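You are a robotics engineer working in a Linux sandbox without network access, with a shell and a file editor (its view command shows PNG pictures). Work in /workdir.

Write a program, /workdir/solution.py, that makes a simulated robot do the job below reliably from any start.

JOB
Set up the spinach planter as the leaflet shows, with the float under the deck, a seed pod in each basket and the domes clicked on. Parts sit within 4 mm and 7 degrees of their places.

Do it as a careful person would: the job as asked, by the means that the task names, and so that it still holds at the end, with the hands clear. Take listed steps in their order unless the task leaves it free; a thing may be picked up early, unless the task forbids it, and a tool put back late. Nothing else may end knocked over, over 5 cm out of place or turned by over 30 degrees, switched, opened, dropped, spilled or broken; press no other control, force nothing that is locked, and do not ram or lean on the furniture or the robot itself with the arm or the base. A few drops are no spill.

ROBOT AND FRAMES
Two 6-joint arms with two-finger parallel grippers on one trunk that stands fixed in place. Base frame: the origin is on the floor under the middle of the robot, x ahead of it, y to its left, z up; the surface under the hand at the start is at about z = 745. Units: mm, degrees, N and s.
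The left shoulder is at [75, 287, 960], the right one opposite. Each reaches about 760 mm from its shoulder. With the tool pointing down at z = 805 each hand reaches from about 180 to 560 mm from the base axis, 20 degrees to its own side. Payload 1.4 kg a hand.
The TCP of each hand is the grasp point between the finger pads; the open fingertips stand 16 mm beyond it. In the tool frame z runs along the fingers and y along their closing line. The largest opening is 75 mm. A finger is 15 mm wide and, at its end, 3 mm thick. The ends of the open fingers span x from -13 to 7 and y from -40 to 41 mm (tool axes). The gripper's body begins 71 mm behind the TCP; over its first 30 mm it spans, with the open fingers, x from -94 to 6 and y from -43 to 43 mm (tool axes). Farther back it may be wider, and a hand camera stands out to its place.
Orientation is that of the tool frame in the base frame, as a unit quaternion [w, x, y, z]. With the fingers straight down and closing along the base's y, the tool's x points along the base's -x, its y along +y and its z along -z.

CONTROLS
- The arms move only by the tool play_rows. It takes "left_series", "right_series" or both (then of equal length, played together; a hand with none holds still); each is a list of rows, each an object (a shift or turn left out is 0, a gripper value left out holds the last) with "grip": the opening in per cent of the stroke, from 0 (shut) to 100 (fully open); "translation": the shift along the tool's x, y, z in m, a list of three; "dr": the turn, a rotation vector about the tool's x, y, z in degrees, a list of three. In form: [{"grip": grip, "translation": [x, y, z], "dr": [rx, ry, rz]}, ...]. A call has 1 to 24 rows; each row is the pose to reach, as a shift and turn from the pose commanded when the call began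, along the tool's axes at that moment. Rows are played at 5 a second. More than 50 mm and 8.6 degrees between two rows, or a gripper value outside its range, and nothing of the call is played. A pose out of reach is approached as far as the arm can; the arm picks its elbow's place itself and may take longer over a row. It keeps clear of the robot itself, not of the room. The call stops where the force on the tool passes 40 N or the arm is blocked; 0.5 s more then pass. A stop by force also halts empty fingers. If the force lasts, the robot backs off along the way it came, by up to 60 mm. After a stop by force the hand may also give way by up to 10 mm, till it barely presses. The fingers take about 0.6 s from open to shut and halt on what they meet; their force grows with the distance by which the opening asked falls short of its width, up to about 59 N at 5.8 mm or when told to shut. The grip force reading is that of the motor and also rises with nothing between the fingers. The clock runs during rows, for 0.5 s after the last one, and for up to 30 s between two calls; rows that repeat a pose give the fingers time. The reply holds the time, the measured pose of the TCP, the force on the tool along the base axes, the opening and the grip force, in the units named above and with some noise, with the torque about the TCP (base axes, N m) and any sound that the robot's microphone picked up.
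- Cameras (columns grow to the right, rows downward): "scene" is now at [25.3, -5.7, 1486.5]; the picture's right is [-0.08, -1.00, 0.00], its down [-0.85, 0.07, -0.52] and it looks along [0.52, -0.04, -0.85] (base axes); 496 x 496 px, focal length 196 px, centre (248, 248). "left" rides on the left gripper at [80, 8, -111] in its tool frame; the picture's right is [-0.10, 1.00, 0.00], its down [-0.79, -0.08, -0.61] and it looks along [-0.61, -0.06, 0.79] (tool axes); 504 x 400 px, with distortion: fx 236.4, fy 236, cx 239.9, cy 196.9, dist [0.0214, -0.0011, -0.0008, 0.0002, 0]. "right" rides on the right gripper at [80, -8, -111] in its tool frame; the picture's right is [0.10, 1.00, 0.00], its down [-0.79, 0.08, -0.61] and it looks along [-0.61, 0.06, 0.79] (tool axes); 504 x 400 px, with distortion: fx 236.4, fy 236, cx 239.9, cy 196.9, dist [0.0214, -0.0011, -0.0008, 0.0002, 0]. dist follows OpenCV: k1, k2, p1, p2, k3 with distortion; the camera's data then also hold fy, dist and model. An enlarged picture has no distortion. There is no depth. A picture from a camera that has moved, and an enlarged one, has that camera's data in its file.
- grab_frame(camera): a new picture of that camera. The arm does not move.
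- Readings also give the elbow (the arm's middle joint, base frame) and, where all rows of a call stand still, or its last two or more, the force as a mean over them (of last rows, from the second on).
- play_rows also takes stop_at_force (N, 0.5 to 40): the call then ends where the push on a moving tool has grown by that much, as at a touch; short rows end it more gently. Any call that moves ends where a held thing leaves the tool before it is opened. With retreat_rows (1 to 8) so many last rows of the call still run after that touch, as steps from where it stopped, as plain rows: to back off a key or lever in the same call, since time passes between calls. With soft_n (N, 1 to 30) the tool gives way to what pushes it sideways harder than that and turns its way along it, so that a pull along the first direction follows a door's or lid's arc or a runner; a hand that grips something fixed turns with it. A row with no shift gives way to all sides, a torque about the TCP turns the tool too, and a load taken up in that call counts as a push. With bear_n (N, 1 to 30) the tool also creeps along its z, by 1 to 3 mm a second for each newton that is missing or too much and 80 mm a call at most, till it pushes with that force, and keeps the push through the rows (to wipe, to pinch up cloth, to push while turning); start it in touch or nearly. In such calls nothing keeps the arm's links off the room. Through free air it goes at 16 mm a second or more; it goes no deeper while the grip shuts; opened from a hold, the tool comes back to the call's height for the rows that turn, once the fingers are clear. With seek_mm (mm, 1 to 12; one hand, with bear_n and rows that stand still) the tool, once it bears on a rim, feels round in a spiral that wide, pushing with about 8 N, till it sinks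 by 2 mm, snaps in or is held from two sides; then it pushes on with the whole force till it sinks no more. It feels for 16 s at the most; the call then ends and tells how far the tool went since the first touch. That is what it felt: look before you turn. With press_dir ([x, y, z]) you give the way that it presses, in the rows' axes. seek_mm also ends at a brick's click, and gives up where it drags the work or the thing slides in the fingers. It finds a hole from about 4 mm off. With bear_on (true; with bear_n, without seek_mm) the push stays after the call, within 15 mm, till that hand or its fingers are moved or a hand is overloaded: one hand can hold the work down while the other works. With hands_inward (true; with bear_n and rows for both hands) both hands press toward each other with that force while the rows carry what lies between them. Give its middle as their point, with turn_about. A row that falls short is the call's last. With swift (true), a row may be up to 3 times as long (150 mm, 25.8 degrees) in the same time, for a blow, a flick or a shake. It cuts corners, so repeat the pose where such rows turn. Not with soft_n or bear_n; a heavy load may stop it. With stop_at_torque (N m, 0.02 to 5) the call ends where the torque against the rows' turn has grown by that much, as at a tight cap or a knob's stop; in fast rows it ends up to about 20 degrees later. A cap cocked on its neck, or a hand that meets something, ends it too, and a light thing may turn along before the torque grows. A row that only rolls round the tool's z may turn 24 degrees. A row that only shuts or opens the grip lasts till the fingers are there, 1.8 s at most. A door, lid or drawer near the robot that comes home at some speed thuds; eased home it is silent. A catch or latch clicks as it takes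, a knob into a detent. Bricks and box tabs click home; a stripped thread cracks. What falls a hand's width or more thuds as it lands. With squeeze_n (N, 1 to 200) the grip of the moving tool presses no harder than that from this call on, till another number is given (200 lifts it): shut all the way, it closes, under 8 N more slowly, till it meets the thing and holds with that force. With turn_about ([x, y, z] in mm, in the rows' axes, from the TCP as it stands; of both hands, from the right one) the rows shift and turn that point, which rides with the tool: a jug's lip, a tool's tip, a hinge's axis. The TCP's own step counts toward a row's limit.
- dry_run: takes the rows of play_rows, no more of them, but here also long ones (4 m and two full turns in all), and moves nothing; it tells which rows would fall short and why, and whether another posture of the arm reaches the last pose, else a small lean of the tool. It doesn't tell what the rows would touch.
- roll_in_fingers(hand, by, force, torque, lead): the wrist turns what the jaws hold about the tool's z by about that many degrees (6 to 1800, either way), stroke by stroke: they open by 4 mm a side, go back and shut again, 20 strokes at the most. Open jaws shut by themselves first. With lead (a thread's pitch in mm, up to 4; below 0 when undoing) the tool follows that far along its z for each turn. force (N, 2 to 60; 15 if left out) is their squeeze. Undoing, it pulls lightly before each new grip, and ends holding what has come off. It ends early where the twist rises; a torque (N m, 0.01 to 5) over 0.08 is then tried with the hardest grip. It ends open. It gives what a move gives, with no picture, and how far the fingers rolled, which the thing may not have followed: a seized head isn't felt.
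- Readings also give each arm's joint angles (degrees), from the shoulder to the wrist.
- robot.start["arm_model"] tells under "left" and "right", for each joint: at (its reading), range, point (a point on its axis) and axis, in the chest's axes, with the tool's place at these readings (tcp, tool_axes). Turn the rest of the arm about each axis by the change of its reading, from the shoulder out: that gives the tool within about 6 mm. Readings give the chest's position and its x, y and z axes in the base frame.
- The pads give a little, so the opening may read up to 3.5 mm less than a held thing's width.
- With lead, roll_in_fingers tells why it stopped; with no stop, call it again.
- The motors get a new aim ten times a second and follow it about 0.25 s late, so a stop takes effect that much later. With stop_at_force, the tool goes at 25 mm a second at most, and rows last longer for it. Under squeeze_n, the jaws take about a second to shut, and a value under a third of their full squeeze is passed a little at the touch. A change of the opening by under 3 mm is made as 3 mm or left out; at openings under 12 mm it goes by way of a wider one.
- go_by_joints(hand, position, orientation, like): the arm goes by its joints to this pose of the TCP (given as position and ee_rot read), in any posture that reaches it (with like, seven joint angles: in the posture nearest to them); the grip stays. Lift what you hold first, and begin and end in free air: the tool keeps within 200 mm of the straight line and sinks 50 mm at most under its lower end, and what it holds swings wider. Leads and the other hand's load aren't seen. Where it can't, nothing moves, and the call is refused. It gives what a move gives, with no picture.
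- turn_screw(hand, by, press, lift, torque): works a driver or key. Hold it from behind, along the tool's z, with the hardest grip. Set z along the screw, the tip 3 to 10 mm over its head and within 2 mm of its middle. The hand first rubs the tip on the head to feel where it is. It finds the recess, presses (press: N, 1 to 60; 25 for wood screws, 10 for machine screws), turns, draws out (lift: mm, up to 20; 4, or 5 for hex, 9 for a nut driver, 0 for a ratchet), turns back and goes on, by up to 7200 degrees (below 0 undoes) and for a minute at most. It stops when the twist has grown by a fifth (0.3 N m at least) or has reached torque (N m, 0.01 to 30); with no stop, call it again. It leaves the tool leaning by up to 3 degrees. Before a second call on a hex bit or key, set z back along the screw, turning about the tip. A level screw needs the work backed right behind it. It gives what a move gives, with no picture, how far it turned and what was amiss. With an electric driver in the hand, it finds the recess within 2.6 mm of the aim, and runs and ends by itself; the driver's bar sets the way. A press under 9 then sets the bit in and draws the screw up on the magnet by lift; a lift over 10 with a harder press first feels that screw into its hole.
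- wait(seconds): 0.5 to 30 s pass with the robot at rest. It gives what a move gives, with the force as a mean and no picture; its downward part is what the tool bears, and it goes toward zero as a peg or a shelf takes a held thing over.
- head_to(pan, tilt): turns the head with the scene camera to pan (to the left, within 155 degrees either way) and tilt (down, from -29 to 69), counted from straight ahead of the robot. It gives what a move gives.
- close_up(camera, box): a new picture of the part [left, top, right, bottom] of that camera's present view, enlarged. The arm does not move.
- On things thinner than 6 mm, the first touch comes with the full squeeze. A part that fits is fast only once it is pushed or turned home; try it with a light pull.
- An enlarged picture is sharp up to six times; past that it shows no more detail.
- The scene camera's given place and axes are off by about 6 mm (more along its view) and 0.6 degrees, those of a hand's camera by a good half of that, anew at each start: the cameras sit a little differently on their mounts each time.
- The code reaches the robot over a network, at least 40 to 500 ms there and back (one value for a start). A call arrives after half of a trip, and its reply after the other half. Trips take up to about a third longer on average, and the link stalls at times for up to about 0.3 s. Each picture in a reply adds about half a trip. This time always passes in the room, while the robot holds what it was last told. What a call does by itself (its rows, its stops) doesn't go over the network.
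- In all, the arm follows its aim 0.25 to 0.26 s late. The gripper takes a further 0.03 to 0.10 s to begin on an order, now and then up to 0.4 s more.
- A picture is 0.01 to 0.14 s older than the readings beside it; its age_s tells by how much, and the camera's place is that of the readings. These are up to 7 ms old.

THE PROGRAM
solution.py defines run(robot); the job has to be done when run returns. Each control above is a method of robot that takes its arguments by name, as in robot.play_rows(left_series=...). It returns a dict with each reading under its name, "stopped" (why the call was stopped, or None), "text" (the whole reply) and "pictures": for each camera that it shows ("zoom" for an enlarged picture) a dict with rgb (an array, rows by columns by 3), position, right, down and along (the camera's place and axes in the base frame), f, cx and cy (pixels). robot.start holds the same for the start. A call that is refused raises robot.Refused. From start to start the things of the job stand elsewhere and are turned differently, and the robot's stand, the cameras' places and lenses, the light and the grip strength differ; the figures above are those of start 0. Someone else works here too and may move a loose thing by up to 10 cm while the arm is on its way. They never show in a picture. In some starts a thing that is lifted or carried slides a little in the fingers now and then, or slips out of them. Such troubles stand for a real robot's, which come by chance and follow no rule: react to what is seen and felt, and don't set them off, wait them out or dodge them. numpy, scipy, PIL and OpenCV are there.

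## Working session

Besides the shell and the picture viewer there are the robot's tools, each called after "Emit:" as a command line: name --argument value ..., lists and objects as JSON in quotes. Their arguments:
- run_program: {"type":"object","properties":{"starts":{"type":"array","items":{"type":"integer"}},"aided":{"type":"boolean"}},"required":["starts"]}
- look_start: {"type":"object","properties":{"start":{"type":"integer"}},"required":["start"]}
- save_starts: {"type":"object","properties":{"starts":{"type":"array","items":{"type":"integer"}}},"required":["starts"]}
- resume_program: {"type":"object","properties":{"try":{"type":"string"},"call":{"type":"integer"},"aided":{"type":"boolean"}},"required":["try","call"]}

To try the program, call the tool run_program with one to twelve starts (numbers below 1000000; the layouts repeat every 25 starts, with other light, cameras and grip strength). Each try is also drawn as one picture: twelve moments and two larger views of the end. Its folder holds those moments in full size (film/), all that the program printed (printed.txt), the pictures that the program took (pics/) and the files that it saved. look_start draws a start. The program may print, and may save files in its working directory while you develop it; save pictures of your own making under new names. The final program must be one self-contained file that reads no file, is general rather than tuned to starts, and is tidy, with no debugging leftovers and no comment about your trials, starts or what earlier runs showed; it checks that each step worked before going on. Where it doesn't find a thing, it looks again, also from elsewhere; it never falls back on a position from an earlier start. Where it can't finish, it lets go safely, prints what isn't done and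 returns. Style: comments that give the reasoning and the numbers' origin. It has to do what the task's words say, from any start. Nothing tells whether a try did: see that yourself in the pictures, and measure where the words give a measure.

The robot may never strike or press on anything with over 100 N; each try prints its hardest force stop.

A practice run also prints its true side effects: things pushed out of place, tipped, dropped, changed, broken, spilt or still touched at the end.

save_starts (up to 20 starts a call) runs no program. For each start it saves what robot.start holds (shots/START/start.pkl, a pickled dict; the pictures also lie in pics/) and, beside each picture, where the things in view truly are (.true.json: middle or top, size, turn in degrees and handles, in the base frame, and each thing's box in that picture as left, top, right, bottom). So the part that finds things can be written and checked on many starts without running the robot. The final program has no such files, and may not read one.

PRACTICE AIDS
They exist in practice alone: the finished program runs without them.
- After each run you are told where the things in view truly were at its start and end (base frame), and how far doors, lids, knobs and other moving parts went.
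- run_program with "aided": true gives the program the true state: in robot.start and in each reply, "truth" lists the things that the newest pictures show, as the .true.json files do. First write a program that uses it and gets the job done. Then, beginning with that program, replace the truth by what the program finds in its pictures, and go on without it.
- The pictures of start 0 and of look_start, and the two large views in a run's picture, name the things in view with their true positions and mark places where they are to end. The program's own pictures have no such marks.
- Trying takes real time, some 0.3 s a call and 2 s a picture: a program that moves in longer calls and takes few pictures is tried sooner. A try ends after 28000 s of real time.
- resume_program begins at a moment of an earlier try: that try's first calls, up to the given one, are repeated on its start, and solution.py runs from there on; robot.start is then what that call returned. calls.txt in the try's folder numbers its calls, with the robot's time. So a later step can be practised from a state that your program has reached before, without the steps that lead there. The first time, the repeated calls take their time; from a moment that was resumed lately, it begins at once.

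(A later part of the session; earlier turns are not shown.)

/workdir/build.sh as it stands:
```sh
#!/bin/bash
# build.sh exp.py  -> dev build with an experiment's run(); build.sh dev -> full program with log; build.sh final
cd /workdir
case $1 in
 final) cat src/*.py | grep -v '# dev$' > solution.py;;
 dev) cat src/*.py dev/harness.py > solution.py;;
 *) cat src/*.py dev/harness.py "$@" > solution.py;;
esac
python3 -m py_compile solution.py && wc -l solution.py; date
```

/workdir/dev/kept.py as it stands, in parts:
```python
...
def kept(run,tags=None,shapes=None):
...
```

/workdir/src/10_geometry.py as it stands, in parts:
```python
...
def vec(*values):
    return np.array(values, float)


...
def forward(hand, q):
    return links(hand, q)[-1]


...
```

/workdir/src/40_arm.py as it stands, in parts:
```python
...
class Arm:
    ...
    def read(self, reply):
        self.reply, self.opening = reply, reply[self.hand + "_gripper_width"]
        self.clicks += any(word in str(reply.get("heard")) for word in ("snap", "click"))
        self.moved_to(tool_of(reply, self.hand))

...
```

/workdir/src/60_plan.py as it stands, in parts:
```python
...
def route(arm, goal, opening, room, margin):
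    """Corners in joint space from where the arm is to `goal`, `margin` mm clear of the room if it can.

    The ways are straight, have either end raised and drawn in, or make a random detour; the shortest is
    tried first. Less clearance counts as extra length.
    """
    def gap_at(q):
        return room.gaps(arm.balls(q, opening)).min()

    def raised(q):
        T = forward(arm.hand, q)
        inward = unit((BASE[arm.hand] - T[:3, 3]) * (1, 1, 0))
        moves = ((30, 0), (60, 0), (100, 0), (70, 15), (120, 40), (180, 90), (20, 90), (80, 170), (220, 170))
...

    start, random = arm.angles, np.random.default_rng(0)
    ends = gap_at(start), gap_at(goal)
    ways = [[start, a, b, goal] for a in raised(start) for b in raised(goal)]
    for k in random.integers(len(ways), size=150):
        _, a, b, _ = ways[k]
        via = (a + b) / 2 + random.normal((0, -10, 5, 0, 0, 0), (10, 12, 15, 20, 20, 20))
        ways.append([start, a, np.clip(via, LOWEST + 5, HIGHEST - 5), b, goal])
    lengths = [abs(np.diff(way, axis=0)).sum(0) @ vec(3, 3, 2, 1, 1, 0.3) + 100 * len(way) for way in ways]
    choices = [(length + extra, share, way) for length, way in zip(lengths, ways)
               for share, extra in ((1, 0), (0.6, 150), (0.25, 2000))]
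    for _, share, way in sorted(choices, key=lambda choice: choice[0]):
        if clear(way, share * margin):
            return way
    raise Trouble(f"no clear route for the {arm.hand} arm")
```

```bash
cd /workdir && python3 - <<'P'
def sub(f,a,b,n=1):
    s=open(f).read(); assert a in s,(f,a); open(f,'w').write(s.replace(a,b,n))
sub('src/60_plan.py',"""    lengths = [abs(np.diff(way, axis=0)).sum(0) @ vec(3, 3, 2, 1, 1, 0.3) + 100 * len(way) for way in ways]
""","""    lengths = [abs(np.diff(way, axis=0)).sum(0) @ vec(3, 3, 2, 1, 1, 0.3) + 100 * len(way)
               + (arm.held and 1.5 * max(forward(arm.hand, q)[2, 3] for q in way[1:-1]) or 0) for way in ways]
""")
sub('src/60_plan.py',"Less clearance counts as extra length.","Less clearance counts as extra length, and so does the height at which a part is carried.")
P
python3 dev/mock.py 0 -v | grep -E "route|^  +[a-z]+$" | cut -c1-120 | awk 'NR%3!=0' | head -40; ./build.sh dev
```

```text
      float
      route right 4 [([ 438., -431.,  848.]), ([ 426., -142.,  955.]), ([ 426., -142.,  925.])]
      deck
      route right 4 [([454., -39., 881.]), ([426., -32., 895.]), ([426., -32., 895.])]
      basket
      route left 4 [([419., 388., 878.]), ([286., -93., 938.]), ([286., -93., 908.])]
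      basket
      route left 4 [([358., 295., 899.]), ([425., -38., 907.]), ([425., -38., 907.])]
      basket
      route left 4 [([437., 194., 890.]), ([425.,  19., 906.]), ([425.,  19., 906.])]
      basket
      route left 4 [([343., 193., 929.]), ([426.,  75., 935.]), ([426.,  75., 905.])]
      pod
      route left 4 [([339., 361., 900.]), ([241., -14., 949.]), ([286., -92., 929.])]
      pod
      route left 4 [([279., 238., 924.]), ([365., -37., 928.]), ([365., -37., 928.])]
      pod
      route left 4 [([ 497.,  233., 1020.]), ([307.,  22., 928.]), ([307.,  22., 928.])]
      pod
      route left 4 [([605., 367., 840.]), ([447.,  81., 926.]), ([447.,  81., 926.])]
      dome
      route right 4 [([ 325., -445.,  849.]), ([366.,  79., 924.]), ([366.,  79., 924.])]
      dome
      route right 4 [([ 326., -337.,  860.]), ([425.,  24., 904.]), ([425.,  24., 904.])]
      dome
      route right 4 [([ 432., -289.,  800.]), ([424., -33., 903.]), ([424., -33., 903.])]
      post
      route right 4 [([ 490., -351., 1127.]), ([ 359.,  117., 1036.]), ([368., 129., 966.])]
      post
      route right 4 [([ 566., -278.,  945.]), ([ 446., -194.,  966.]), ([ 446., -194.,  966.])]
      route right 4 [([581.,  -7., 809.]), ([ 366.,  -36., 1055.]), ([ 366.,  -36., 1025.])]
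      route right 4 [([ 369.,  -34., 1026.]), ([ 366.,  -36., 1025.]), ([ 366.,  -36., 1025.])]
2221 solution.py
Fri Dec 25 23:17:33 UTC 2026
```

Emit:
run_program --starts '[0,2,3,4,5,7]' --aided true

```text
start 0: the program ran to its end; ended at 1253 s after 801 calls; force stops 0; side effects: none; picture: runs/015_start0/film.png
truly, at the start (base frame, mm): water float middle [438.0, -433.0, 792.0], turned 54.0 degrees; planter deck middle [466.0, -30.0, 775.0], turned -90.0 degrees; net basket middle [419.0, 388.0, 772.0], turned 54.0 degrees; spinach seed pod middle [572.0, 224.0, 788.0], turned -98.0 degrees; net basket middle [373.0, 297.0, 784.0], turned 168.0 degrees; spinach seed pod middle [608.0, 366.0, 776.0], turned -117.0 degrees; net basket middle [343.0, 195.0, 784.0], turned -90.0 degrees; spinach seed pod middle [339.0, 361.0, 776.0], turned -12.0 degrees; net basket middle [437.0, 196.0, 784.0], turned 77.0 degrees; spinach seed pod middle [279.0, 240.0, 776.0], turned -165.0 degrees; lamp post middle [566.0, -278.0, 857.0], turned -90.0 degrees; lamp post middle [566.0, -352.0, 857.0], turned -90.0 degrees; grow light bar middle [580.0, -3.0, 776.0], turned 89.0 degrees; grow dome middle [432.0, -291.0, 774.0], turned 20.0 degrees; grow dome middle [325.0, -444.0, 762.0], turned 106.0 degrees; grow dome middle [326.0, -339.0, 774.0], turned 171.0 degrees
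truly, at the end (base frame, mm): water float middle [366.0, -144.0, 808.0], turned 70.0 degrees; planter deck middle [367.0, -31.0, 827.0], turned -90.0 degrees; net basket middle [367.0, -92.0, 822.0], turned 22.0 degrees; spinach seed pod middle [367.0, 20.0, 830.0], turned -144.0 degrees; net basket middle [367.0, -36.0, 822.0], turned 153.0 degrees; spinach seed pod middle [365.0, 75.0, 830.0], turned -178.0 degrees; net basket middle [366.0, 76.0, 822.0], turned -105.0 degrees; spinach seed pod middle [368.0, -93.0, 830.0], turned -44.0 degrees; net basket middle [367.0, 19.0, 822.0], turned 47.0 degrees; spinach seed pod middle [367.0, -37.0, 830.0], turned -177.0 degrees; lamp post middle [366.0, -194.0, 877.0], turned -94.0 degrees; lamp post middle [366.0, 134.0, 877.0], turned -32.0 degrees; grow light bar middle [365.0, -30.0, 972.0], turned 90.0 degrees; grow dome middle [367.0, -36.0, 861.0], turned 49.0 degrees; grow dome middle [366.0, 76.0, 861.0], turned -135.0 degrees; grow dome middle [367.0, 19.0, 861.0], turned -175.0 degrees
no dome is in sight; trying again
no dome is in sight; trying again
no dome is in sight; trying again
no dome is in sight; trying again
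no dome is in sight; trying again
no dome is in sight; trying again
no dome is in sight; trying again
GAVE UP a dome is still not in its place
done

start 2: the program ran to its end; ended at 829 s after 394 calls; force stops 0; side effects: sp dome2 is still touched; picture: runs/015_start2/film.png
truly, at the start (base frame, mm): water float middle [457.0, -468.0, 804.0], turned -14.0 degrees; planter deck middle [416.0, -130.0, 775.0], turned -90.0 degrees; net basket middle [247.0, 93.0, 784.0], turned -89.0 degrees; spinach seed pod middle [430.0, 139.0, 788.0], turned 127.0 degrees; net basket middle [294.0, 227.0, 784.0], turned -113.0 degrees; spinach seed pod middle [282.0, 287.0, 776.0], turned 10.0 degrees; net basket middle [227.0, 196.0, 772.0], turned -169.0 degrees; spinach seed pod middle [602.0, 148.0, 757.0], turned -116.0 degrees; net basket middle [307.0, 139.0, 784.0], turned 174.0 degrees; spinach seed pod middle [489.0, 232.0, 788.0], turned 51.0 degrees; lamp post middle [516.0, -378.0, 857.0], turned -90.0 degrees; lamp post middle [516.0, -452.0, 857.0], turned -90.0 degrees; grow light bar middle [505.0, -74.0, 776.0], turned -90.0 degrees; grow dome middle [291.0, -375.0, 774.0], turned -90.0 degrees; grow dome middle [279.0, -581.0, 762.0], turned 14.0 degrees; grow dome middle [391.0, -465.0, 774.0], turned 25.0 degrees
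truly, at the end (base frame, mm): water float middle [315.0, -245.0, 808.0], turned 76.0 degrees; planter deck middle [316.0, -129.0, 827.0], turned -90.0 degrees; net basket middle [317.0, -191.0, 822.0], turned -91.0 degrees; spinach seed pod middle [317.0, -192.0, 830.0], turned 125.0 degrees; net basket middle [315.0, -79.0, 822.0], turned -144.0 degrees; spinach seed pod middle [316.0, -135.0, 830.0], turned -34.0 degrees; net basket middle [316.0, -23.0, 822.0], turned 163.0 degrees; spinach seed pod middle [602.0, 148.0, 757.0], turned -116.0 degrees; net basket middle [315.0, -135.0, 822.0], turned 174.0 degrees; spinach seed pod middle [315.0, -80.0, 830.0], turned 20.0 degrees; lamp post middle [516.0, -378.0, 857.0], turned -90.0 degrees; lamp post middle [516.0, -452.0, 857.0], turned -90.0 degrees; grow light bar middle [505.0, -74.0, 776.0], turned -90.0 degrees; grow dome middle [369.0, -26.0, 936.0], turned 91.0 degrees; grow dome middle [391.0, -465.0, 774.0], turned 25.0 degrees; grow dome middle [506.0, -536.0, 762.0], turned 77.0 degrees
ds to pass the dome; trying again
no place for the hands to pass the dome; trying again
GAVE UP a dome is still not in its place
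Traceback (most recent call last):
  File "solution.py", line 2219, in run
    try: _run(_D['R'])
         ~~~~^^^^^^^^^
  File "solution.py", line 2106, in run
    dev_fill(job, seat)  # dev
    ~~~~~~~~^^^^^^^^^^^
  File "solution.py", line 2178, in dev_fill
    try: job.fill(seat)
         ~~~~~~~~^^^^^^
  File "solution.py", line 2097, in fill
    raise Trouble(f"a {seat.shape.name} is still not in its place")
<run_path>.Trouble: a dome is still not in its place

start 3: the program ran to its end; ended at 321 s after 205 calls; force stops 0; side effects: none; picture: runs/015_start3/film.png
truly, at the start (base frame, mm): water float middle [413.0, -335.0, 792.0], turned 29.0 degrees; planter deck middle [516.0, 70.0, 775.0], turned -90.0 degrees; net basket middle [432.0, 389.0, 784.0], turned 165.0 degrees; spinach seed pod middle [331.0, 359.0, 776.0], turned -87.0 degrees; net basket middle [558.0, 479.0, 772.0], turned -66.0 degrees; spinach seed pod middle [544.0, 362.0, 788.0], turned -52.0 degrees; net basket middle [645.0, 301.0, 784.0], turned -177.0 degrees; spinach seed pod middle [374.0, 367.0, 788.0], turned 67.0 degrees; net basket middle [374.0, 468.0, 772.0], turned -124.0 degrees; lamp post middle [616.0, -178.0, 857.0], turned -90.0 degrees; lamp post middle [616.0, -252.0, 857.0], turned -90.0 degrees; grow light bar middle [611.0, 70.0, 776.0], turned -90.0 degrees; grow dome middle [543.0, -203.0, 774.0], turned 116.0 degrees; grow dome middle [427.0, -260.0, 774.0], turned -36.0 degrees; grow dome middle [471.0, -175.0, 774.0], turned -90.0 degrees; grow dome middle [579.0, -381.0, 762.0], turned 13.0 degrees
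truly, at the end (base frame, mm): planter deck middle [418.0, 71.0, 828.0], turned -90.0 degrees; net basket middle [432.0, 389.0, 784.0], turned 165.0 degrees; spinach seed pod middle [331.0, 359.0, 776.0], turned -87.0 degrees; net basket middle [558.0, 479.0, 772.0], turned -66.0 degrees; spinach seed pod middle [544.0, 362.0, 788.0], turned -52.0 degrees; net basket middle [645.0, 301.0, 784.0], turned -177.0 degrees; spinach seed pod middle [374.0, 367.0, 788.0], turned 67.0 degrees; net basket middle [374.0, 468.0, 772.0], turned -124.0 degrees; spinach seed pod middle [571.0, 300.0, 788.0], turned -170.0 degrees; lamp post middle [616.0, -178.0, 857.0], turned -90.0 degrees; lamp post middle [616.0, -252.0, 857.0], turned -90.0 degrees; grow light bar middle [611.0, 70.0, 776.0], turned -90.0 degrees; grow dome middle [543.0, -203.0, 774.0], turned 116.0 degrees; grow dome middle [427.0, -260.0, 774.0], turned -36.0 degrees; grow dome middle [471.0, -175.0, 774.0], turned -90.0 degrees; grow dome middle [579.0, -381.0, 762.0], turned 13.0 degrees
ing a deck to its place; trying again
no way to bring a deck to its place; trying again
GAVE UP a deck is still not in its place
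Traceback (most recent call last):
  File "solution.py", line 2219, in run
    try: _run(_D['R'])
         ~~~~^^^^^^^^^
  File "solution.py", line 2106, in run
    dev_fill(job, seat)  # dev
    ~~~~~~~~^^^^^^^^^^^
  File "solution.py", line 2178, in dev_fill
    try: job.fill(seat)
         ~~~~~~~~^^^^^^
  File "solution.py", line 2097, in fill
    raise Trouble(f"a {seat.shape.name} is still not in its place")
<run_path>.Trouble: a deck is still not in its place

start 4: the program ran to its end; ended at 884 s after 530 calls; force stops 0; side effects: sp dome1 is still touched; sp dome2 is still touched; picture: runs/015_start4/film.png
truly, at the start (base frame, mm): water float middle [259.0, -390.0, 804.0], turned -28.0 degrees; planter deck middle [416.0, -130.0, 775.0], turned -90.0 degrees; net basket middle [375.0, 123.0, 784.0], turned 139.0 degrees; spinach seed pod middle [231.0, 230.0, 776.0], turned 19.0 degrees; net basket middle [323.0, 220.0, 784.0], turned 120.0 degrees; spinach seed pod middle [549.0, 277.0, 776.0], turned 8.0 degrees; net basket middle [539.0, 124.0, 784.0], turned 97.0 degrees; spinach seed pod middle [450.0, 108.0, 788.0], turned 24.0 degrees; net basket middle [401.0, 279.0, 763.0], turned 6.0 degrees; spinach seed pod middle [259.0, 161.0, 788.0], turned -18.0 degrees; lamp post middle [516.0, -378.0, 857.0], turned -90.0 degrees; lamp post middle [516.0, -452.0, 857.0], turned -90.0 degrees; grow light bar middle [511.0, -130.0, 776.0], turned -90.0 degrees; grow dome middle [416.0, -532.0, 768.0], turned 157.0 degrees; grow dome middle [247.0, -502.0, 770.0], turned 140.0 degrees; grow dome middle [393.0, -384.0, 774.0], turned -89.0 degrees
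truly, at the end (base frame, mm): water float middle [345.0, -182.0, 808.0], turned -8.0 degrees; planter deck middle [336.0, -69.0, 827.0], turned -84.0 degrees; net basket middle [342.0, -130.0, 822.0], turned 68.0 degrees; spinach seed pod middle [335.0, -73.0, 830.0], turned 29.0 degrees; net basket middle [336.0, -73.0, 822.0], turned 103.0 degrees; spinach seed pod middle [330.0, -18.0, 830.0], turned -28.0 degrees; net basket middle [330.0, -18.0, 822.0], turned 52.0 degrees; spinach seed pod middle [327.0, 39.0, 830.0], turned -6.0 degrees; net basket middle [326.0, 39.0, 822.0], turned 112.0 degrees; spinach seed pod middle [342.0, -130.0, 830.0], turned 4.0 degrees; lamp post middle [557.0, -296.0, 857.0], turned -96.0 degrees; lamp post middle [565.0, -370.0, 857.0], turned -95.0 degrees; grow light bar middle [528.0, -50.0, 776.0], turned -85.0 degrees; grow dome middle [112.0, 5.0, 164.0], turned 81.0 degrees; grow dome middle [339.0, -20.0, 885.0], turned -10.0 degrees; grow dome middle [326.0, 39.0, 861.0], turned -67.0 degrees
dome sits askew in the fingers; trying again
the dome stopped 12 mm short; trying again
GAVE UP a dome is still not in its place
Traceback (most recent call last):
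  File "solution.py", line 2219, in run
    try: _run(_D['R'])
         ~~~~^^^^^^^^^
  File "solution.py", line 2106, in run
    dev_fill(job, seat)  # dev
    ~~~~~~~~^^^^^^^^^^^
  File "solution.py", line 2178, in dev_fill
    try: job.fill(seat)
         ~~~~~~~~^^^^^^
  File "solution.py", line 2097, in fill
    raise Trouble(f"a {seat.shape.name} is still not in its place")
<run_path>.Trouble: a dome is still not in its place

start 5: the program ran to its end; ended at 891 s after 532 calls; force stops 0; side effects: sp pod2 is still touched; picture: runs/015_start5/film.png
truly, at the start (base frame, mm): water float middle [624.0, -485.0, 792.0], turned -116.0 degrees; planter deck middle [516.0, -80.0, 775.0], turned -90.0 degrees; net basket middle [329.0, 145.0, 772.0], turned -122.0 degrees; spinach seed pod middle [649.0, 224.0, 788.0], turned 169.0 degrees; net basket middle [353.0, 319.0, 772.0], turned 137.0 degrees; spinach seed pod middle [474.0, 335.0, 757.0], turned -171.0 degrees; net basket middle [565.0, 376.0, 773.0], turned 4.0 degrees; spinach seed pod middle [456.0, 148.0, 788.0], turned 92.0 degrees; net basket middle [477.0, 204.0, 784.0], turned -53.0 degrees; spinach seed pod middle [370.0, 256.0, 788.0], turned -88.0 degrees; lamp post middle [616.0, -328.0, 857.0], turned -90.0 degrees; lamp post middle [616.0, -402.0, 857.0], turned -90.0 degrees; grow light bar middle [611.0, -80.0, 776.0], turned -90.0 degrees; grow dome middle [387.0, -485.0, 768.0], turned -176.0 degrees; grow dome middle [561.0, -497.0, 762.0], turned 27.0 degrees; grow dome middle [425.0, -361.0, 774.0], turned 156.0 degrees
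truly, at the end (base frame, mm): water float middle [410.0, -193.0, 808.0], turned -46.0 degrees; planter deck middle [396.0, -79.0, 827.0], turned -83.0 degrees; net basket middle [403.0, -141.0, 822.0], turned -154.0 degrees; spinach seed pod middle [649.0, 224.0, 788.0], turned 169.0 degrees; net basket middle [395.0, -83.0, 822.0], turned 111.0 degrees; net basket middle [382.0, 27.0, 822.0], turned -70.0 degrees; spinach seed pod middle [455.0, 150.0, 769.0], turned 147.0 degrees; net basket middle [388.0, -28.0, 822.0], turned -38.0 degrees; lamp post middle [616.0, -328.0, 857.0], turned -90.0 degrees; lamp post middle [616.0, -402.0, 857.0], turned -90.0 degrees; grow light bar middle [611.0, -80.0, 776.0], turned -90.0 degrees; grow dome middle [387.0, -485.0, 768.0], turned -176.0 degrees; grow dome middle [561.0, -497.0, 762.0], turned 27.0 degrees; grow dome middle [425.0, -361.0, 774.0], turned 156.0 degrees; grow dome middle [471.0, -487.0, 762.0], turned -142.0 degrees; planter tank middle [396.0, -78.0, 792.0], turned -83.0 degrees

the pod is not where it was seen; trying again
the pod stopped 39 mm short; trying again
GAVE UP a pod is still not in its place
Traceback (most recent call last):
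  File "solution.py", line 2219, in run
    try: _run(_D['R'])
         ~~~~^^^^^^^^^
  File "solution.py", line 2106, in run
    dev_fill(job, seat)  # dev
    ~~~~~~~~^^^^^^^^^^^
  File "solution.py", line 2178, in dev_fill
    try: job.fill(seat)
         ~~~~~~~~^^^^^^
  File "solution.py", line 2097, in fill
    raise Trouble(f"a {seat.shape.name} is still not in its place")
<run_path>.Trouble: a pod is still not in its place

start 7: the program ran to its end; ended at 1003 s after 609 calls; force stops 0; side effects: sp dome2 is still touched; picture: runs/015_start7/film.png
truly, at the start (base frame, mm): water float middle [362.0, -261.0, 804.0], turned 83.0 degrees; planter deck middle [516.0, 70.0, 775.0], turned -90.0 degrees; net basket middle [359.0, 486.0, 772.0], turned -99.0 degrees; spinach seed pod middle [531.0, 329.0, 788.0], turned -138.0 degrees; net basket middle [348.0, 383.0, 784.0], turned -90.0 degrees; spinach seed pod middle [515.0, 387.0, 788.0], turned -99.0 degrees; net basket middle [674.0, 461.0, 772.0], turned 19.0 degrees; spinach seed pod middle [658.0, 393.0, 788.0], turned -13.0 degrees; net basket middle [459.0, 408.0, 784.0], turned -106.0 degrees; spinach seed pod middle [548.0, 442.0, 788.0], turned -147.0 degrees; lamp post middle [616.0, -178.0, 857.0], turned -90.0 degrees; lamp post middle [616.0, -252.0, 857.0], turned -90.0 degrees; grow light bar middle [611.0, 70.0, 776.0], turned -90.0 degrees; grow dome middle [432.0, -382.0, 762.0], turned -83.0 degrees; grow dome middle [348.0, -330.0, 768.0], turned -77.0 degrees; grow dome middle [480.0, -224.0, 774.0], turned 166.0 degrees
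truly, at the end (base frame, mm): water float middle [416.0, -44.0, 808.0], turned 84.0 degrees; planter deck middle [417.0, 71.0, 827.0], turned -90.0 degrees; net basket middle [416.0, 9.0, 822.0], turned -98.0 degrees; spinach seed pod middle [416.0, 67.0, 830.0], turned 178.0 degrees; net basket middle [417.0, 67.0, 822.0], turned -119.0 degrees; spinach seed pod middle [416.0, 9.0, 830.0], turned -126.0 degrees; net basket middle [418.0, 179.0, 822.0], turned -45.0 degrees; spinach seed pod middle [658.0, 393.0, 788.0], turned -13.0 degrees; net basket middle [417.0, 122.0, 822.0], turned -165.0 degrees; spinach seed pod middle [417.0, 121.0, 830.0], turned -176.0 degrees; lamp post middle [616.0, -178.0, 857.0], turned -90.0 degrees; lamp post middle [616.0, -252.0, 857.0], turned -90.0 degrees; grow light bar middle [611.0, 70.0, 776.0], turned -90.0 degrees; grow dome middle [432.0, -382.0, 762.0], turned -83.0 degrees; grow dome middle [419.0, 186.0, 905.0], turned 86.0 degrees; grow dome middle [480.0, -224.0, 774.0], turned 166.0 degrees
n
the dome stopped 18 mm short; trying again
the dome stopped 19 mm short; trying again
GAVE UP a dome is still not in its place
Traceback (most recent call last):
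  File "solution.py", line 2219, in run
    try: _run(_D['R'])
         ~~~~^^^^^^^^^
  File "solution.py", line 2106, in run
    dev_fill(job, seat)  # dev
    ~~~~~~~~^^^^^^^^^^^
  File "solution.py", line 2178, in dev_fill
    try: job.fill(seat)
         ~~~~~~~~^^^^^^
  File "solution.py", line 2097, in fill
    raise Trouble(f"a {seat.shape.name} is still not in its place")
<run_path>.Trouble: a dome is still not in its place
```

```bash
cd /workdir && cat > dev/ev.sh <<'E'
#!/bin/bash
# ev.sh RUN [pattern] [width]: events of a run, repeats folded
f=$(ls -d /workdir/runs/$1*/ | head -1)out.txt
grep -E "${2:-PRINT|HEARD|SLIDE|MOVED|=====}" $f | grep -E '^\[' | sed -e 's/; trying again//' -e 's/ cpu [0-9]*//' -e 's/===== /#/' -e 's/  */ /g' -e 's/\[ /[/g' -e 's/PRINT //' -e 's/HEARD //' | cut -c1-${3:-130} | awk '{k=$0; sub(/^\[[0-9]+\] /,"",k); if(k!=p) printf "%s | ", $0; p=k} END{print ""}'
E
chmod +x dev/ev.sh; for s in 0 2 3 4 5 7; do echo "--- $s"; dev/ev.sh 015_start$s; done
```

```text
--- 0
[51] #0 float | [81] #1 deck | [123] #2 basket | [149] #3 basket | [173] #4 basket | [197] #5 basket | [222] #6 pod | [248] #7 pod | [273] #8 pod | [297] #9 pod | [321] #10 dome | [367] snap None | [371] #11 dome | [404] snap None | [408] #12 dome | [440] snap None | [444] #13 dome | [457] SLIDE dome [-166.8 234.5 50. ] [367.0, -36.0, 861.0] 0 | [460] SLIDE dome [-11.5 58.3 -7.1] [367.0, -36.0, 861.0] 0 | [461] SLIDE dome [3.2 0.3 -11.1] [367.0, -36.0, 861.0] 0 | [463] SLIDE dome [3.2 0.2 -11.6] [367.0, -36.0, 861.0] 0 | [468] SLIDE dome [2.8 0.6 -7. ] [367.0, -36.0, 861.0] 0 | [497] no dome is in sight | [660] GAVE UP a dome is still not in its place | [660] #14 post | [735] #15 post | [767] #16 light bar | [801] done | 
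--- 2
[54] #0 float | [82] #1 deck | [129] #2 basket | [154] #3 basket | [179] #4 basket | [207] #5 basket | [231] #6 pod | [259] #7 pod | [287] #8 pod | [312] #9 pod | [316] no way to bring a pod to its place | [344] GAVE UP a pod is still not in its place | [344] #10 dome | [365] the dome sits askew in the fingers | [366] no place for the hands to pass the dome | [392] the dome sits askew in the fingers | [393] no place for the hands to pass the dome | [394] GAVE UP a dome is still not in its place | [394] Traceback (most recent call last): | 
--- 3
[53] #0 float | [83] #1 deck | [114] the deck stopped 6 mm short | [146] the deck stopped 5 mm short | [189] MOVED 16.0 [0.29] 0.76 [414.9 75. 821.8] [-0.4 -12.7 0.5] | [189] no way to bring a deck to its place | [205] GAVE UP a deck is still not in its place | [205] Traceback (most recent call last): | 
--- 4
[54] #0 float | [82] #1 deck | [138] #2 basket | [167] #3 basket | [192] #4 basket | [223] #5 basket | [250] #6 pod | [277] #7 pod | [307] #8 pod | [334] #9 pod | [360] #10 dome | [391] snap None | [395] #11 dome | [413] MOVED 70.0 [0.71, 0.65] 0.88 [341.7 -74.2 757.1] [-0. -0. 4.9] | [419] the dome stopped 5 mm short | [440] MOVED 38.0 [0.32, 0.43] 0.75 [535.8 -57.6 759. ] [-0.3 1. 4.4] | [462] the dome does not come into line | [492] the dome sits askew in the fingers | [515] SLIDE dome [-5.7 -0.4 -1.2] [397.0, -16.0, 886.0] 1 | [518] thud, thud None | [529] the dome stopped 12 mm short | [530] GAVE UP a dome is still not in its place | [530] Traceback (most recent call last): | 
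--- 5
[55] #0 float | [86] #1 deck | [135] #2 basket | [162] #3 basket | [189] #4 basket | [215] #5 basket | [228] SLIDE basket [-2.4 2.5 -4.3] [594.0, 84.0, 915.0] 129 | [242] SLIDE basket [-3.1 -5.6 2.4] [541.0, 39.0, 897.0] 42 | [246] SLIDE basket [-2.1 0.6 4.4] [423.0, 21.0, 863.0] 2 | [251] MOVED 70.0 [0.52, 0.56, 0.63] 0.65 [393.1 -65.6 767. ] [0. 0. 6.8] | [251] the tank has been moved | [288] no basket is in sight | [424] GAVE UP a basket is still not in its place | [424] #6 pod | [464] SLIDE pod [-2.1 -1.1 -4.2] [339.0, -147.0, 907.0] 1 | [470] SLIDE pod [-2.9 -1.8 -6.8] [399.0, -146.0, 892.0] 4 | [470] the pod stopped 36 mm short | [478] SLIDE pod [-3.9 -1.6 -11.7] [397.0, -145.0, 893.0] 26 | [478] the pod stopped 34 mm short | [492] SLIDE pod [-2.8 -1.7 -6.8] [409.0, -126.0, 873.0] 41 | [492] the pod stopped 11 mm short | [496] the pod sits askew in the fingers | [509] the pod is not where it was seen | [531] the pod stopped 39 mm short | [532] GAVE UP a pod is still not in its place | [532] Traceback (most recent call last): | 
--- 7
[53] #0 float | [79] #1 deck | [122] #2 basket | [146] #3 basket | [170] #4 basket | [195] #5 basket | [222] #6 pod | [246] #7 pod | [272] #8 pod | [298] #9 pod | [304] the pod is not where it was seen | [455] GAVE UP a pod is still not in its place | [455] #10 dome | [469] SLIDE dome [315.6 -239. -93.9] [480.0, -224.0, 774.0] 0 | [470] SLIDE dome [-7.8 0.1 -7.8] [480.0, -224.0, 774.0] 0 | [474] SLIDE dome [-10.4 -0.1 -10.3] [480.0, -224.0, 774.0] 0 | [477] SLIDE dome [-10.2 -5.5 -7.3] [480.0, -224.0, 774.0] 0 | [479] SLIDE dome [-1.6 0.8 -8.1] [480.0, -224.0, 774.0] 0 | [524] the dome stopped 18 mm short | [528] the dome sits askew in the fingers | [529] no place for the hands to pass the dome | [532] SLIDE dome [2.5 -4.2 0.6] [360.0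, -329.0, 823.0] 48 | [580] the dome stopped 18 mm short | [608] the dome stopped 19 mm short | [609] GAVE UP a dome is still not in its place | [609] Traceback (most recent call last): | 
```

```bash
cd /workdir && awk -F'[][]' '$2>=444 && $2<=499' runs/015_start0/out.txt | grep -v -E "settle|fingers|hole|trace" | sed 's/  */ /g' | cut -c1-200 | head -50
```

```text
[444] seated dome 0.28 0.08 21 0.8 [-0.5 0.6 -0. -0.1 -0. 0. ] free 0.25 [-1.4 0.2 1.8 -0.7 -0.5 0. ] TRUE (([ 1.3, -6. , 104. ]), 0, 49.0)
[444] ===== 13 dome cpu 85
[445] seated dome 0.22 0.11 16 3.4 [-0.9 3. -0.1 -0.3 -0.2 -0. ] free 0.25 [-1.9 0.3 -0.3 0.6 -3.2 0.1] TRUE (([ 1.2, -6. , 104. ]), 0, 49.0)
[448] survey 0.93 dome@[ 505. -362. 774.] t0 ERR [ 137.4 -319.3 -87.3] t0
[448] plan right 4.1 [ 504.7 -361.6 773. ] tilt 0 q [-20. 48. 90. 39. -21. 102.] 58 hold [ 0. 0. 17.] 20
[450] again [(0.96, 'dome@[ 505. -362. 773.] t0 ERR [ 137.6 -319.2 -87.5] t0')]
[450] plan right 3.2 [ 504.9 -361.5 772.7] tilt 0 q [-20. 48. 90. 39. -21. 102.] 58 hold [ 0. 0. 17.] 20
[452] close 0.9 0.74 62 1.0 [-0.3 -0.2 -0.4 -0.9 0. -0. ] dome@[ 505. -362. 773.] t1 ERR [ 137.3 -319.2 -88. ] t0
[453] reach [ 0.1 0.5 1.6 -0.1 -0.1 0. ]
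[455] grip [-0.4 1. 1.8 -0. -0. 0.1] width 42.5 44
[456] route right 4 [([ 496., -356., 871.]), ([429., -95., 908.]), ([429., -95., 908.])]
[457] SLIDE dome [-166.8 234.5 50. ] [367.0, -36.0, 861.0] 0
[458] held 0.95 0.79 58 2.6 [-0.6 0.6 0.1 1.7 0.1 -0. ] slid 0.92 0.73 [-0.6 1.4 -1.2 6.8 1.3 -0.2] dome@[427. -98. 895.] t2 ERR [ 59.7 -55.3 33.9] t0
[459] place q [ 15. 34. 84. 63. -23. 92.] (-1.9999999999999574, 60)
[459] route right 4 [([430., -94., 908.]), ([369., -94., 907.]), ([369., -94., 907.])]
[460] SLIDE dome [-11.5 58.3 -7.1] [367.0, -36.0, 861.0] 0
[461] SLIDE dome [ 3.2 0.3 -11.1] [367.0, -36.0, 861.0] 0
[462] lined [ 0.7 -0.5] 0.1
[463] SLIDE dome [ 3.2 0.2 -11.6] [367.0, -36.0, 861.0] 0
[463] lower [ 1.2 -0.5] [-0.1, -0.4, 0.6] dome@[365. -98. 870.] t0 ERR [ -2.4 -55.6 9.3] t0
[467] lined [ 0.4 -0. ] 0.2
[468] SLIDE dome [ 2.8 0.6 -7. ] [367.0, -36.0, 861.0] 0
[468] lower [1.3 3.5] [-0.2, -0.1, 2.6] dome@[366. -97. 862.] t1 ERR [ -1.5 -55. 1.2] t0
[473] seated dome 0.33 0.12 23 2.0 [-0.1 -0.2 0. 0.1 0.2 -0. ] free 0.32 [-1.4 0.5 1.7 0.6 1.7 -0. ] TRUE (([ 1.2, -6. , 104. ]), 0, 49.0)
[497] PRINT no dome is in sight; trying again
```

View /workdir/runs/015_start0/film.png

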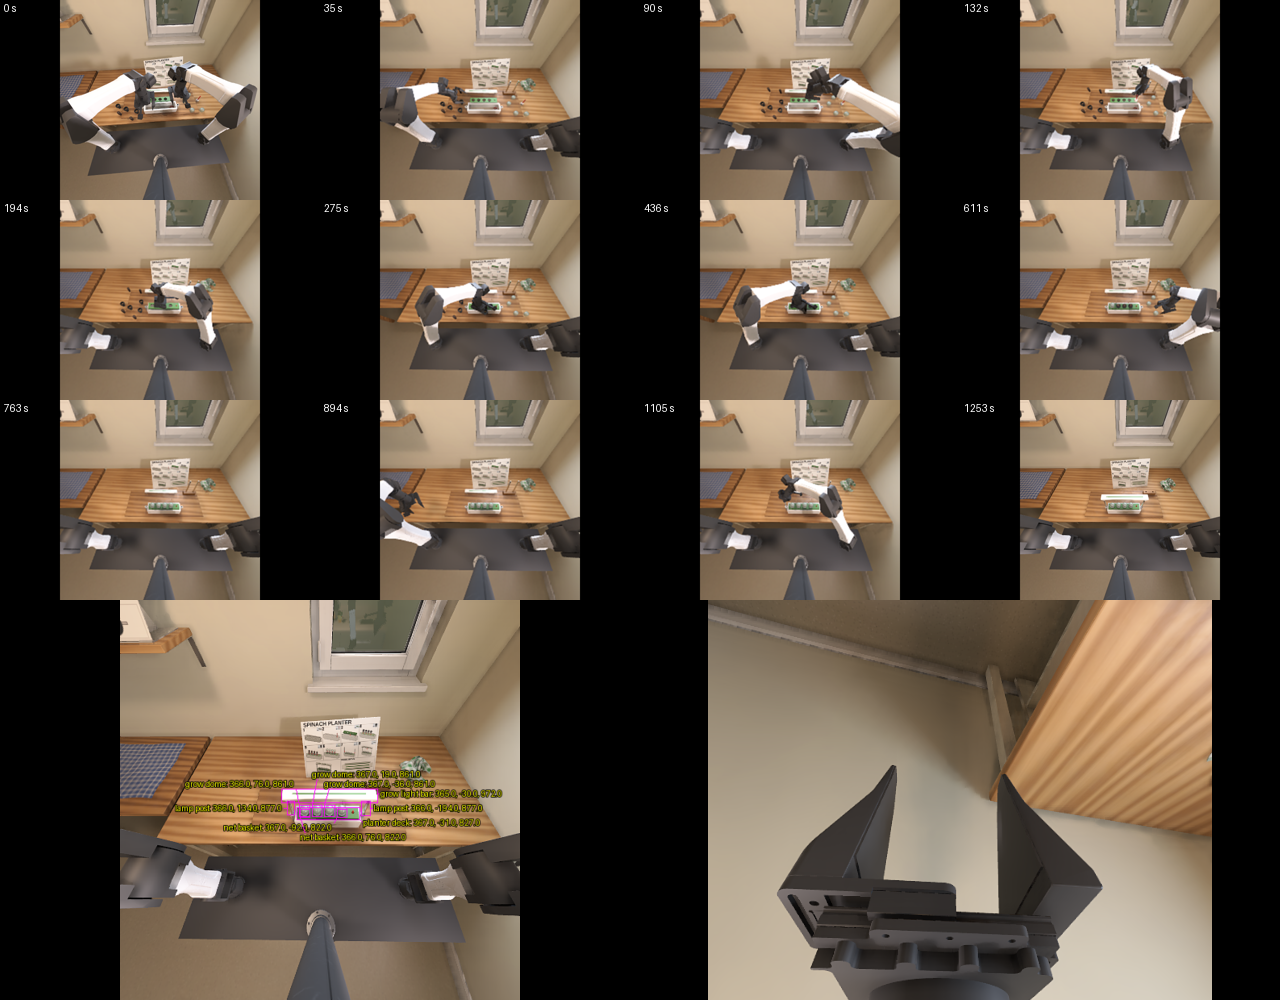

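```bash
cd /workdir && ls runs/015_start0/film | tr '\n' ' '; awk -F'[][]' '$2>=660' runs/015_start0/out.txt | grep -v -E "settle|fingers|hole|trace|route" | sed 's/  */ /g' | cut -c1-170 | head -60; python3 - <<'P'
exec(open('/workdir/dev/kept.py').read())
K=kept('015_start0',['seated'])
cv2.imwrite('pics/a.png',cv2.resize(K[-1]['v'].rgb,None,fx=1.5,fy=1.5,interpolation=cv2.INTER_CUBIC)[:,:,::-1])
P
```

```text
00_0s.png 01_35s.png 02_90s.png 03_132s.png 04_194s.png 05_275s.png 06_436s.png 07_611s.png 08_763s.png 09_894s.png 10_1105s.png 11_1253s.png [660] PRINT GAVE UP a dome is still not in its place
[660] ===== 14 post cpu 106
[662] seated post 0.09 0.02 4 1.8 [1.2 0.2 0.1 0.1 1.1 0. ] free 0.11 [0.5 0.7 0.2 0.4 1.3 0. ] TRUE (([ 200.3, -248. , 100. ]), 0, -90.0)
[665] plan right 3.8 [ 564.5 -360.9 857. ] tilt 0 q [-14. 42. 76. 40. -35. -50.] 34 hold [ 0. 0. 115.] 40
[668] again post 0.79 0.71 38 [-1. 1.1 0.2 -0. 0. 0. ]
[668] again [(0.89, 'post@[ 564. -360. 857.] t0 ERR [-0.9 -0.2 0.2] t0')]
[668] plan right 2.9 [ 563.5 -359.7 857.2] tilt 0 q [-14. 41. 77. 40. -35. -50.] 34 hold [ 0. 0. 115.] 40
[670] close 0.89 0.82 32 0.4 [-0.3 0.4 0. 0.1 0.2 -0. ] post@[ 564. -360. 857.] t0 ERR [-0.8 -0.1 0.2] t0
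[671] reach [-0.3 2.2 0.2 0.3 0.1 0.1]
[673] grip [-0.1 2.4 0.6 0.3 -0.1 0.2] width 12.5 14
[677] held 0.87 0.51 26 2.1 [ 0.7 2.3 0.1 0.9 -0. 0.1] slid 0.74 0.5 [ 0.2 5.2 -5. -1.1 -0.4 -0.3] post@[361. 126. 943.] t1 ERR [-0.5 0.3 1.2] t1
[678] held 0.87 0.64 27 8.5 [-0.6 -2.3 -0.1 -0.8 -0.2 -0. ] slid 0.87 0.66 [-1.1 -2.8 0.3 -1.6 0.5 0. ] post@[360. 125. 943.] t1 ERR [-1.5 -0.6 1.1] t1
[678] place q [ 47. 42. 54. 61. -36. -49.] (2.000000000000014, 30)
[687] held 0.84 0.76 26 9.5 [-1.6 -1.4 -1.1 -0.1 -0. -0. ] slid 0.87 0.7 [-2.3 -1.9 -0.5 -0.9 1.1 -0. ] post@[365. 126. 930.] t0 ERR [-2.1 -0.3 0.9] t0
[687] lined [ 2.2 -2.1] 0.4
[694] held 0.73 0.66 24 8.1 [-2. -0.3 -1.1 0. 0. -0. ] slid 0.75 0.6 [-2.8 -0.4 -0.3 -0.2 1.3 -0. ] post@[364. 126. 931.] t1 ERR [-4.1 -0.3 -0.3] t1
[694] lined [ 2.6 -1.3] 0.4
[701] held 0.82 0.66 28 11.3 [-2.2 -0.8 -1.3 -0.1 -0. -0. ] slid 0.79 0.53 [-3.6 -1. -0.4 -0.5 1.7 -0. ] post@[365. 126. 931.] t1 ERR [-5.7 -1.4 -1.5] t1
[701] lined [ 2.1 -1.5] 0.4
[702] lower [14.6 1.1] [0.8, 0.5, 0.5] post@[375. 135. 880.] t2 ERR [-9.1 0.4 -3. ] t2
[708] seated post 0.67 0.2 30 1.6 [-0. 0.1 -0. -0.1 0. -0. ] free 0.73 [ 0.6 0.6 -0.8 -0.8 1.9 -0. ] TRUE (([ 21.2, 172. , 100. ]), 0, -31.0)
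[711] survey 0.79 post@[388. 137. 857.] t1 ERR [-0.8 1.8 -0. ] t0
[711] plan left 3.5 [387.5 137.4 857. ] tilt 1 q [-10. 28. 99. 58. 20. -84.] 34 hold [ 0. 0. 115.] 20
[713] again post 0.88 0.59 60 [ 1.8 -2.9 -0.5 -0.6 -0.5 -0. ]
[713] again [(0.98, 'post@[388. 135. 857.] t0 ERR [-0. -0.1 -0.4] t0')]
[713] plan left 3.5 [388.4 135.5 856.6] tilt 0 q [-10. 28. 100. 57. 20. -84.] 34 hold [ 0. 0. 115.] 20
[715] close 0.83 0.73 50 1.2 [-0.3 -0.5 -1.3 -0.1 0.1 0. ] post@[388. 135. 855.] t0 ERR [-0.1 -0.4 -1.8] t0
[716] reach [-1.3 0.5 -1.1 0.1 0.3 -0.3]
[718] grip [-1.4 0.5 -1.2 0.1 0.1 -0.2] width 12.8 14
[721] held 0.88 0.71 22 1.0 [ 0.1 0. -0.1 -0.1 -0.3 -0. ] slid 0.93 0.76 [ 0.3 0.2 -2.2 0.3 -0.6 -0.1] post@[425. 129. 944.] t0 ERR [ 0.9 -0.5 0.3] t0
[722] held 0.72 0.7 23 2.5 [ 0.2 0.9 0.8 -0.3 0.1 0. ] slid 0.56 0.22 [ 1. 1.1 0.5 -0.2 -0.3 -0. ] post@[426. 130. 945.] t0 ERR [1.3 0.8 1.1] t0
[722] place q [-10. 32. 72. 81. 20. -84.] (2.0000000000000284, 30)
[729] held 0.84 0.74 27 1.2 [ 0.4 -0.7 0.1 -0. 0. 0. ] slid 0.88 0.75 [-3.5 -2. -0.4 -0.4 1.6 -0. ] post@[367. 128. 934.] t0 ERR [0.9 1.5 0.5] t0
[729] lined [0.5 1.5] 0.1
[730] lower [ 0.1 -0.2] [0.7, 0.6, 1.2] post@[367. 128. 879.] t0 ERR [0.9 0.5 0.8] t0
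[735] seated post 0.84 0.73 38 0.5 [-0.4 0.5 -0. 0.1 -0.1 -0. ] free 0.82 [-0.5 0.5 -0.9 0.1 0.1 0. ] TRUE (([ 0.4, 164. , 120. ]), 0, -31.0)
[735] ===== 15 post cpu 110
[736] seated post 0.15 0.07 7 1.4 [-0.1 -1.7 0. -0. 0.8 0. ] free 0.15 [ 0.2 -0.3 0.4 0.8 0.6 -0. ] TRUE (([ 200.2, -248.1, 100. ]), 0, -90.0)
[739] plan right 2.7 [ 565.2 -286.9 857. ] tilt 0 q [ 12. 48. 66. 61. 17. -107.] 34 hold [ 0. 0. 115.] 20
[742] again post 0.98 0.93 49 [-2. -1.1 -0.5 -0.1 0.7 0. ]
[742] again [(1.08, 'post@[ 564. -288. 856.] t1 ERR [-0.4 -2.3 -0.5] t0')]
[742] plan right 1.8 [ 564.5 -287.8 856.5] tilt 1 q [ 12. 49. 65. 62. 17. -107.] 34 hold [ 0. 0. 115.] 20
[744] close 0.72 0.48 34 0.8 [-0.3 1. 0.4 0.1 -0.2 -0. ] post@[ 564. -287. 857.] t1 ERR [-1. -1.4 -0.1] t0
[745] reach [ 0.8 -0.7 1.7 -0. -0.2 -0.1]
[747] grip [ 0.8 -1. 2.2 -0.1 -0.3 -0.1] width 12.8 14
[750] held 0.64 0.09 16 7.7 [-0.5 1.8 0. -0.1 0.4 -0. ] slid 0.65 0.08 [-0.6 1.9 -0. -0.9 -0.4 -0.2] post@[ 470. -198. 943.] t1 ERR [0.7 0.2 0.9] t0
[751] held 1.0 1.0 10 2.3 [ 0.5 -0.9 1.3 -0.1 -0.1 0. ] slid 1.0 1.0 [ 1.5 -1.4 0.1 -0.4 -0.6 0. ] post@[ 470. -199. 944.] t0 ERR [ 1. -0.6 2.2] t0
[751] place q [ 26. 31. 74. 75. 18. -92.] (2.000000000000057, 30)
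[760] held 0 0 0 0 [0. 0. 0. 0. 0. 0.] slid 0 0 [0. 0. 0. 0. 0. 0.] post@[ 364. -201. 934.] t0 ERR [1.9 0.7 2.7] t1
[760] lined [0.7 1.7] 0.6
[761] lower [ 1.8 -0.3] [-0.4, 0.8, 3.2] post@[ 366. -200. 879.] t0 ERR [1.7 0.4 1.7] t1
[767] seated post 0.83 0.7 38 0.4 [ 0.1 0.4 -0. -0.1 -0. -0. ] free 0.83 [ 0.2 0.4 -0.7 -0. 0.1 -0. ] TRUE (([ 0.5, -164.1, 120. ]), 0, -94.0)
[767] ===== 16 light bar cpu 111
[768] seated light bar 0.11 0.04 21 4.5 [ 0.6 -1.8 0.1 0.7 -0.4 -1.4] free 0.15 [-0.2 -1.4 2.2 5.6 -5.1 -0.1] TRUE (([214.4, 27. , 19. ]), 0, 89.0)
[771] plan right 8.4 [581.7 -11.1 786. ] tilt 0 q [ 23. 70. 43. 43. -36. -59.] 70 hold [ 0.4 0. 26. ] 41
[774] again light bar 1.0 1.0 151 [-2.9 2. -0.9 0. -0. 0. ]
[774] again [(1.1, 'light bar@[579. -9. 775.] t0 ERR [-1.7 1.5 -0.9] t0')]
[774] plan right 7.2 [578.8 -9.1 785.1] tilt 0 q [ 24. 73. 37. 49. -31. -59.] 70 hold [ 0.4 0. 26. ] 36
[776] close 1.0 1.0 146 0.1 [ 0.2 0.2 -0.1 -0.1 0.1 -0.1] light bar@[579. -9. 775.] t0 ERR [-1.5 1.7 -1. ] t0
[777] reach [ 0.4 0.4 1.8 0.1 -0.2 0.4]
```

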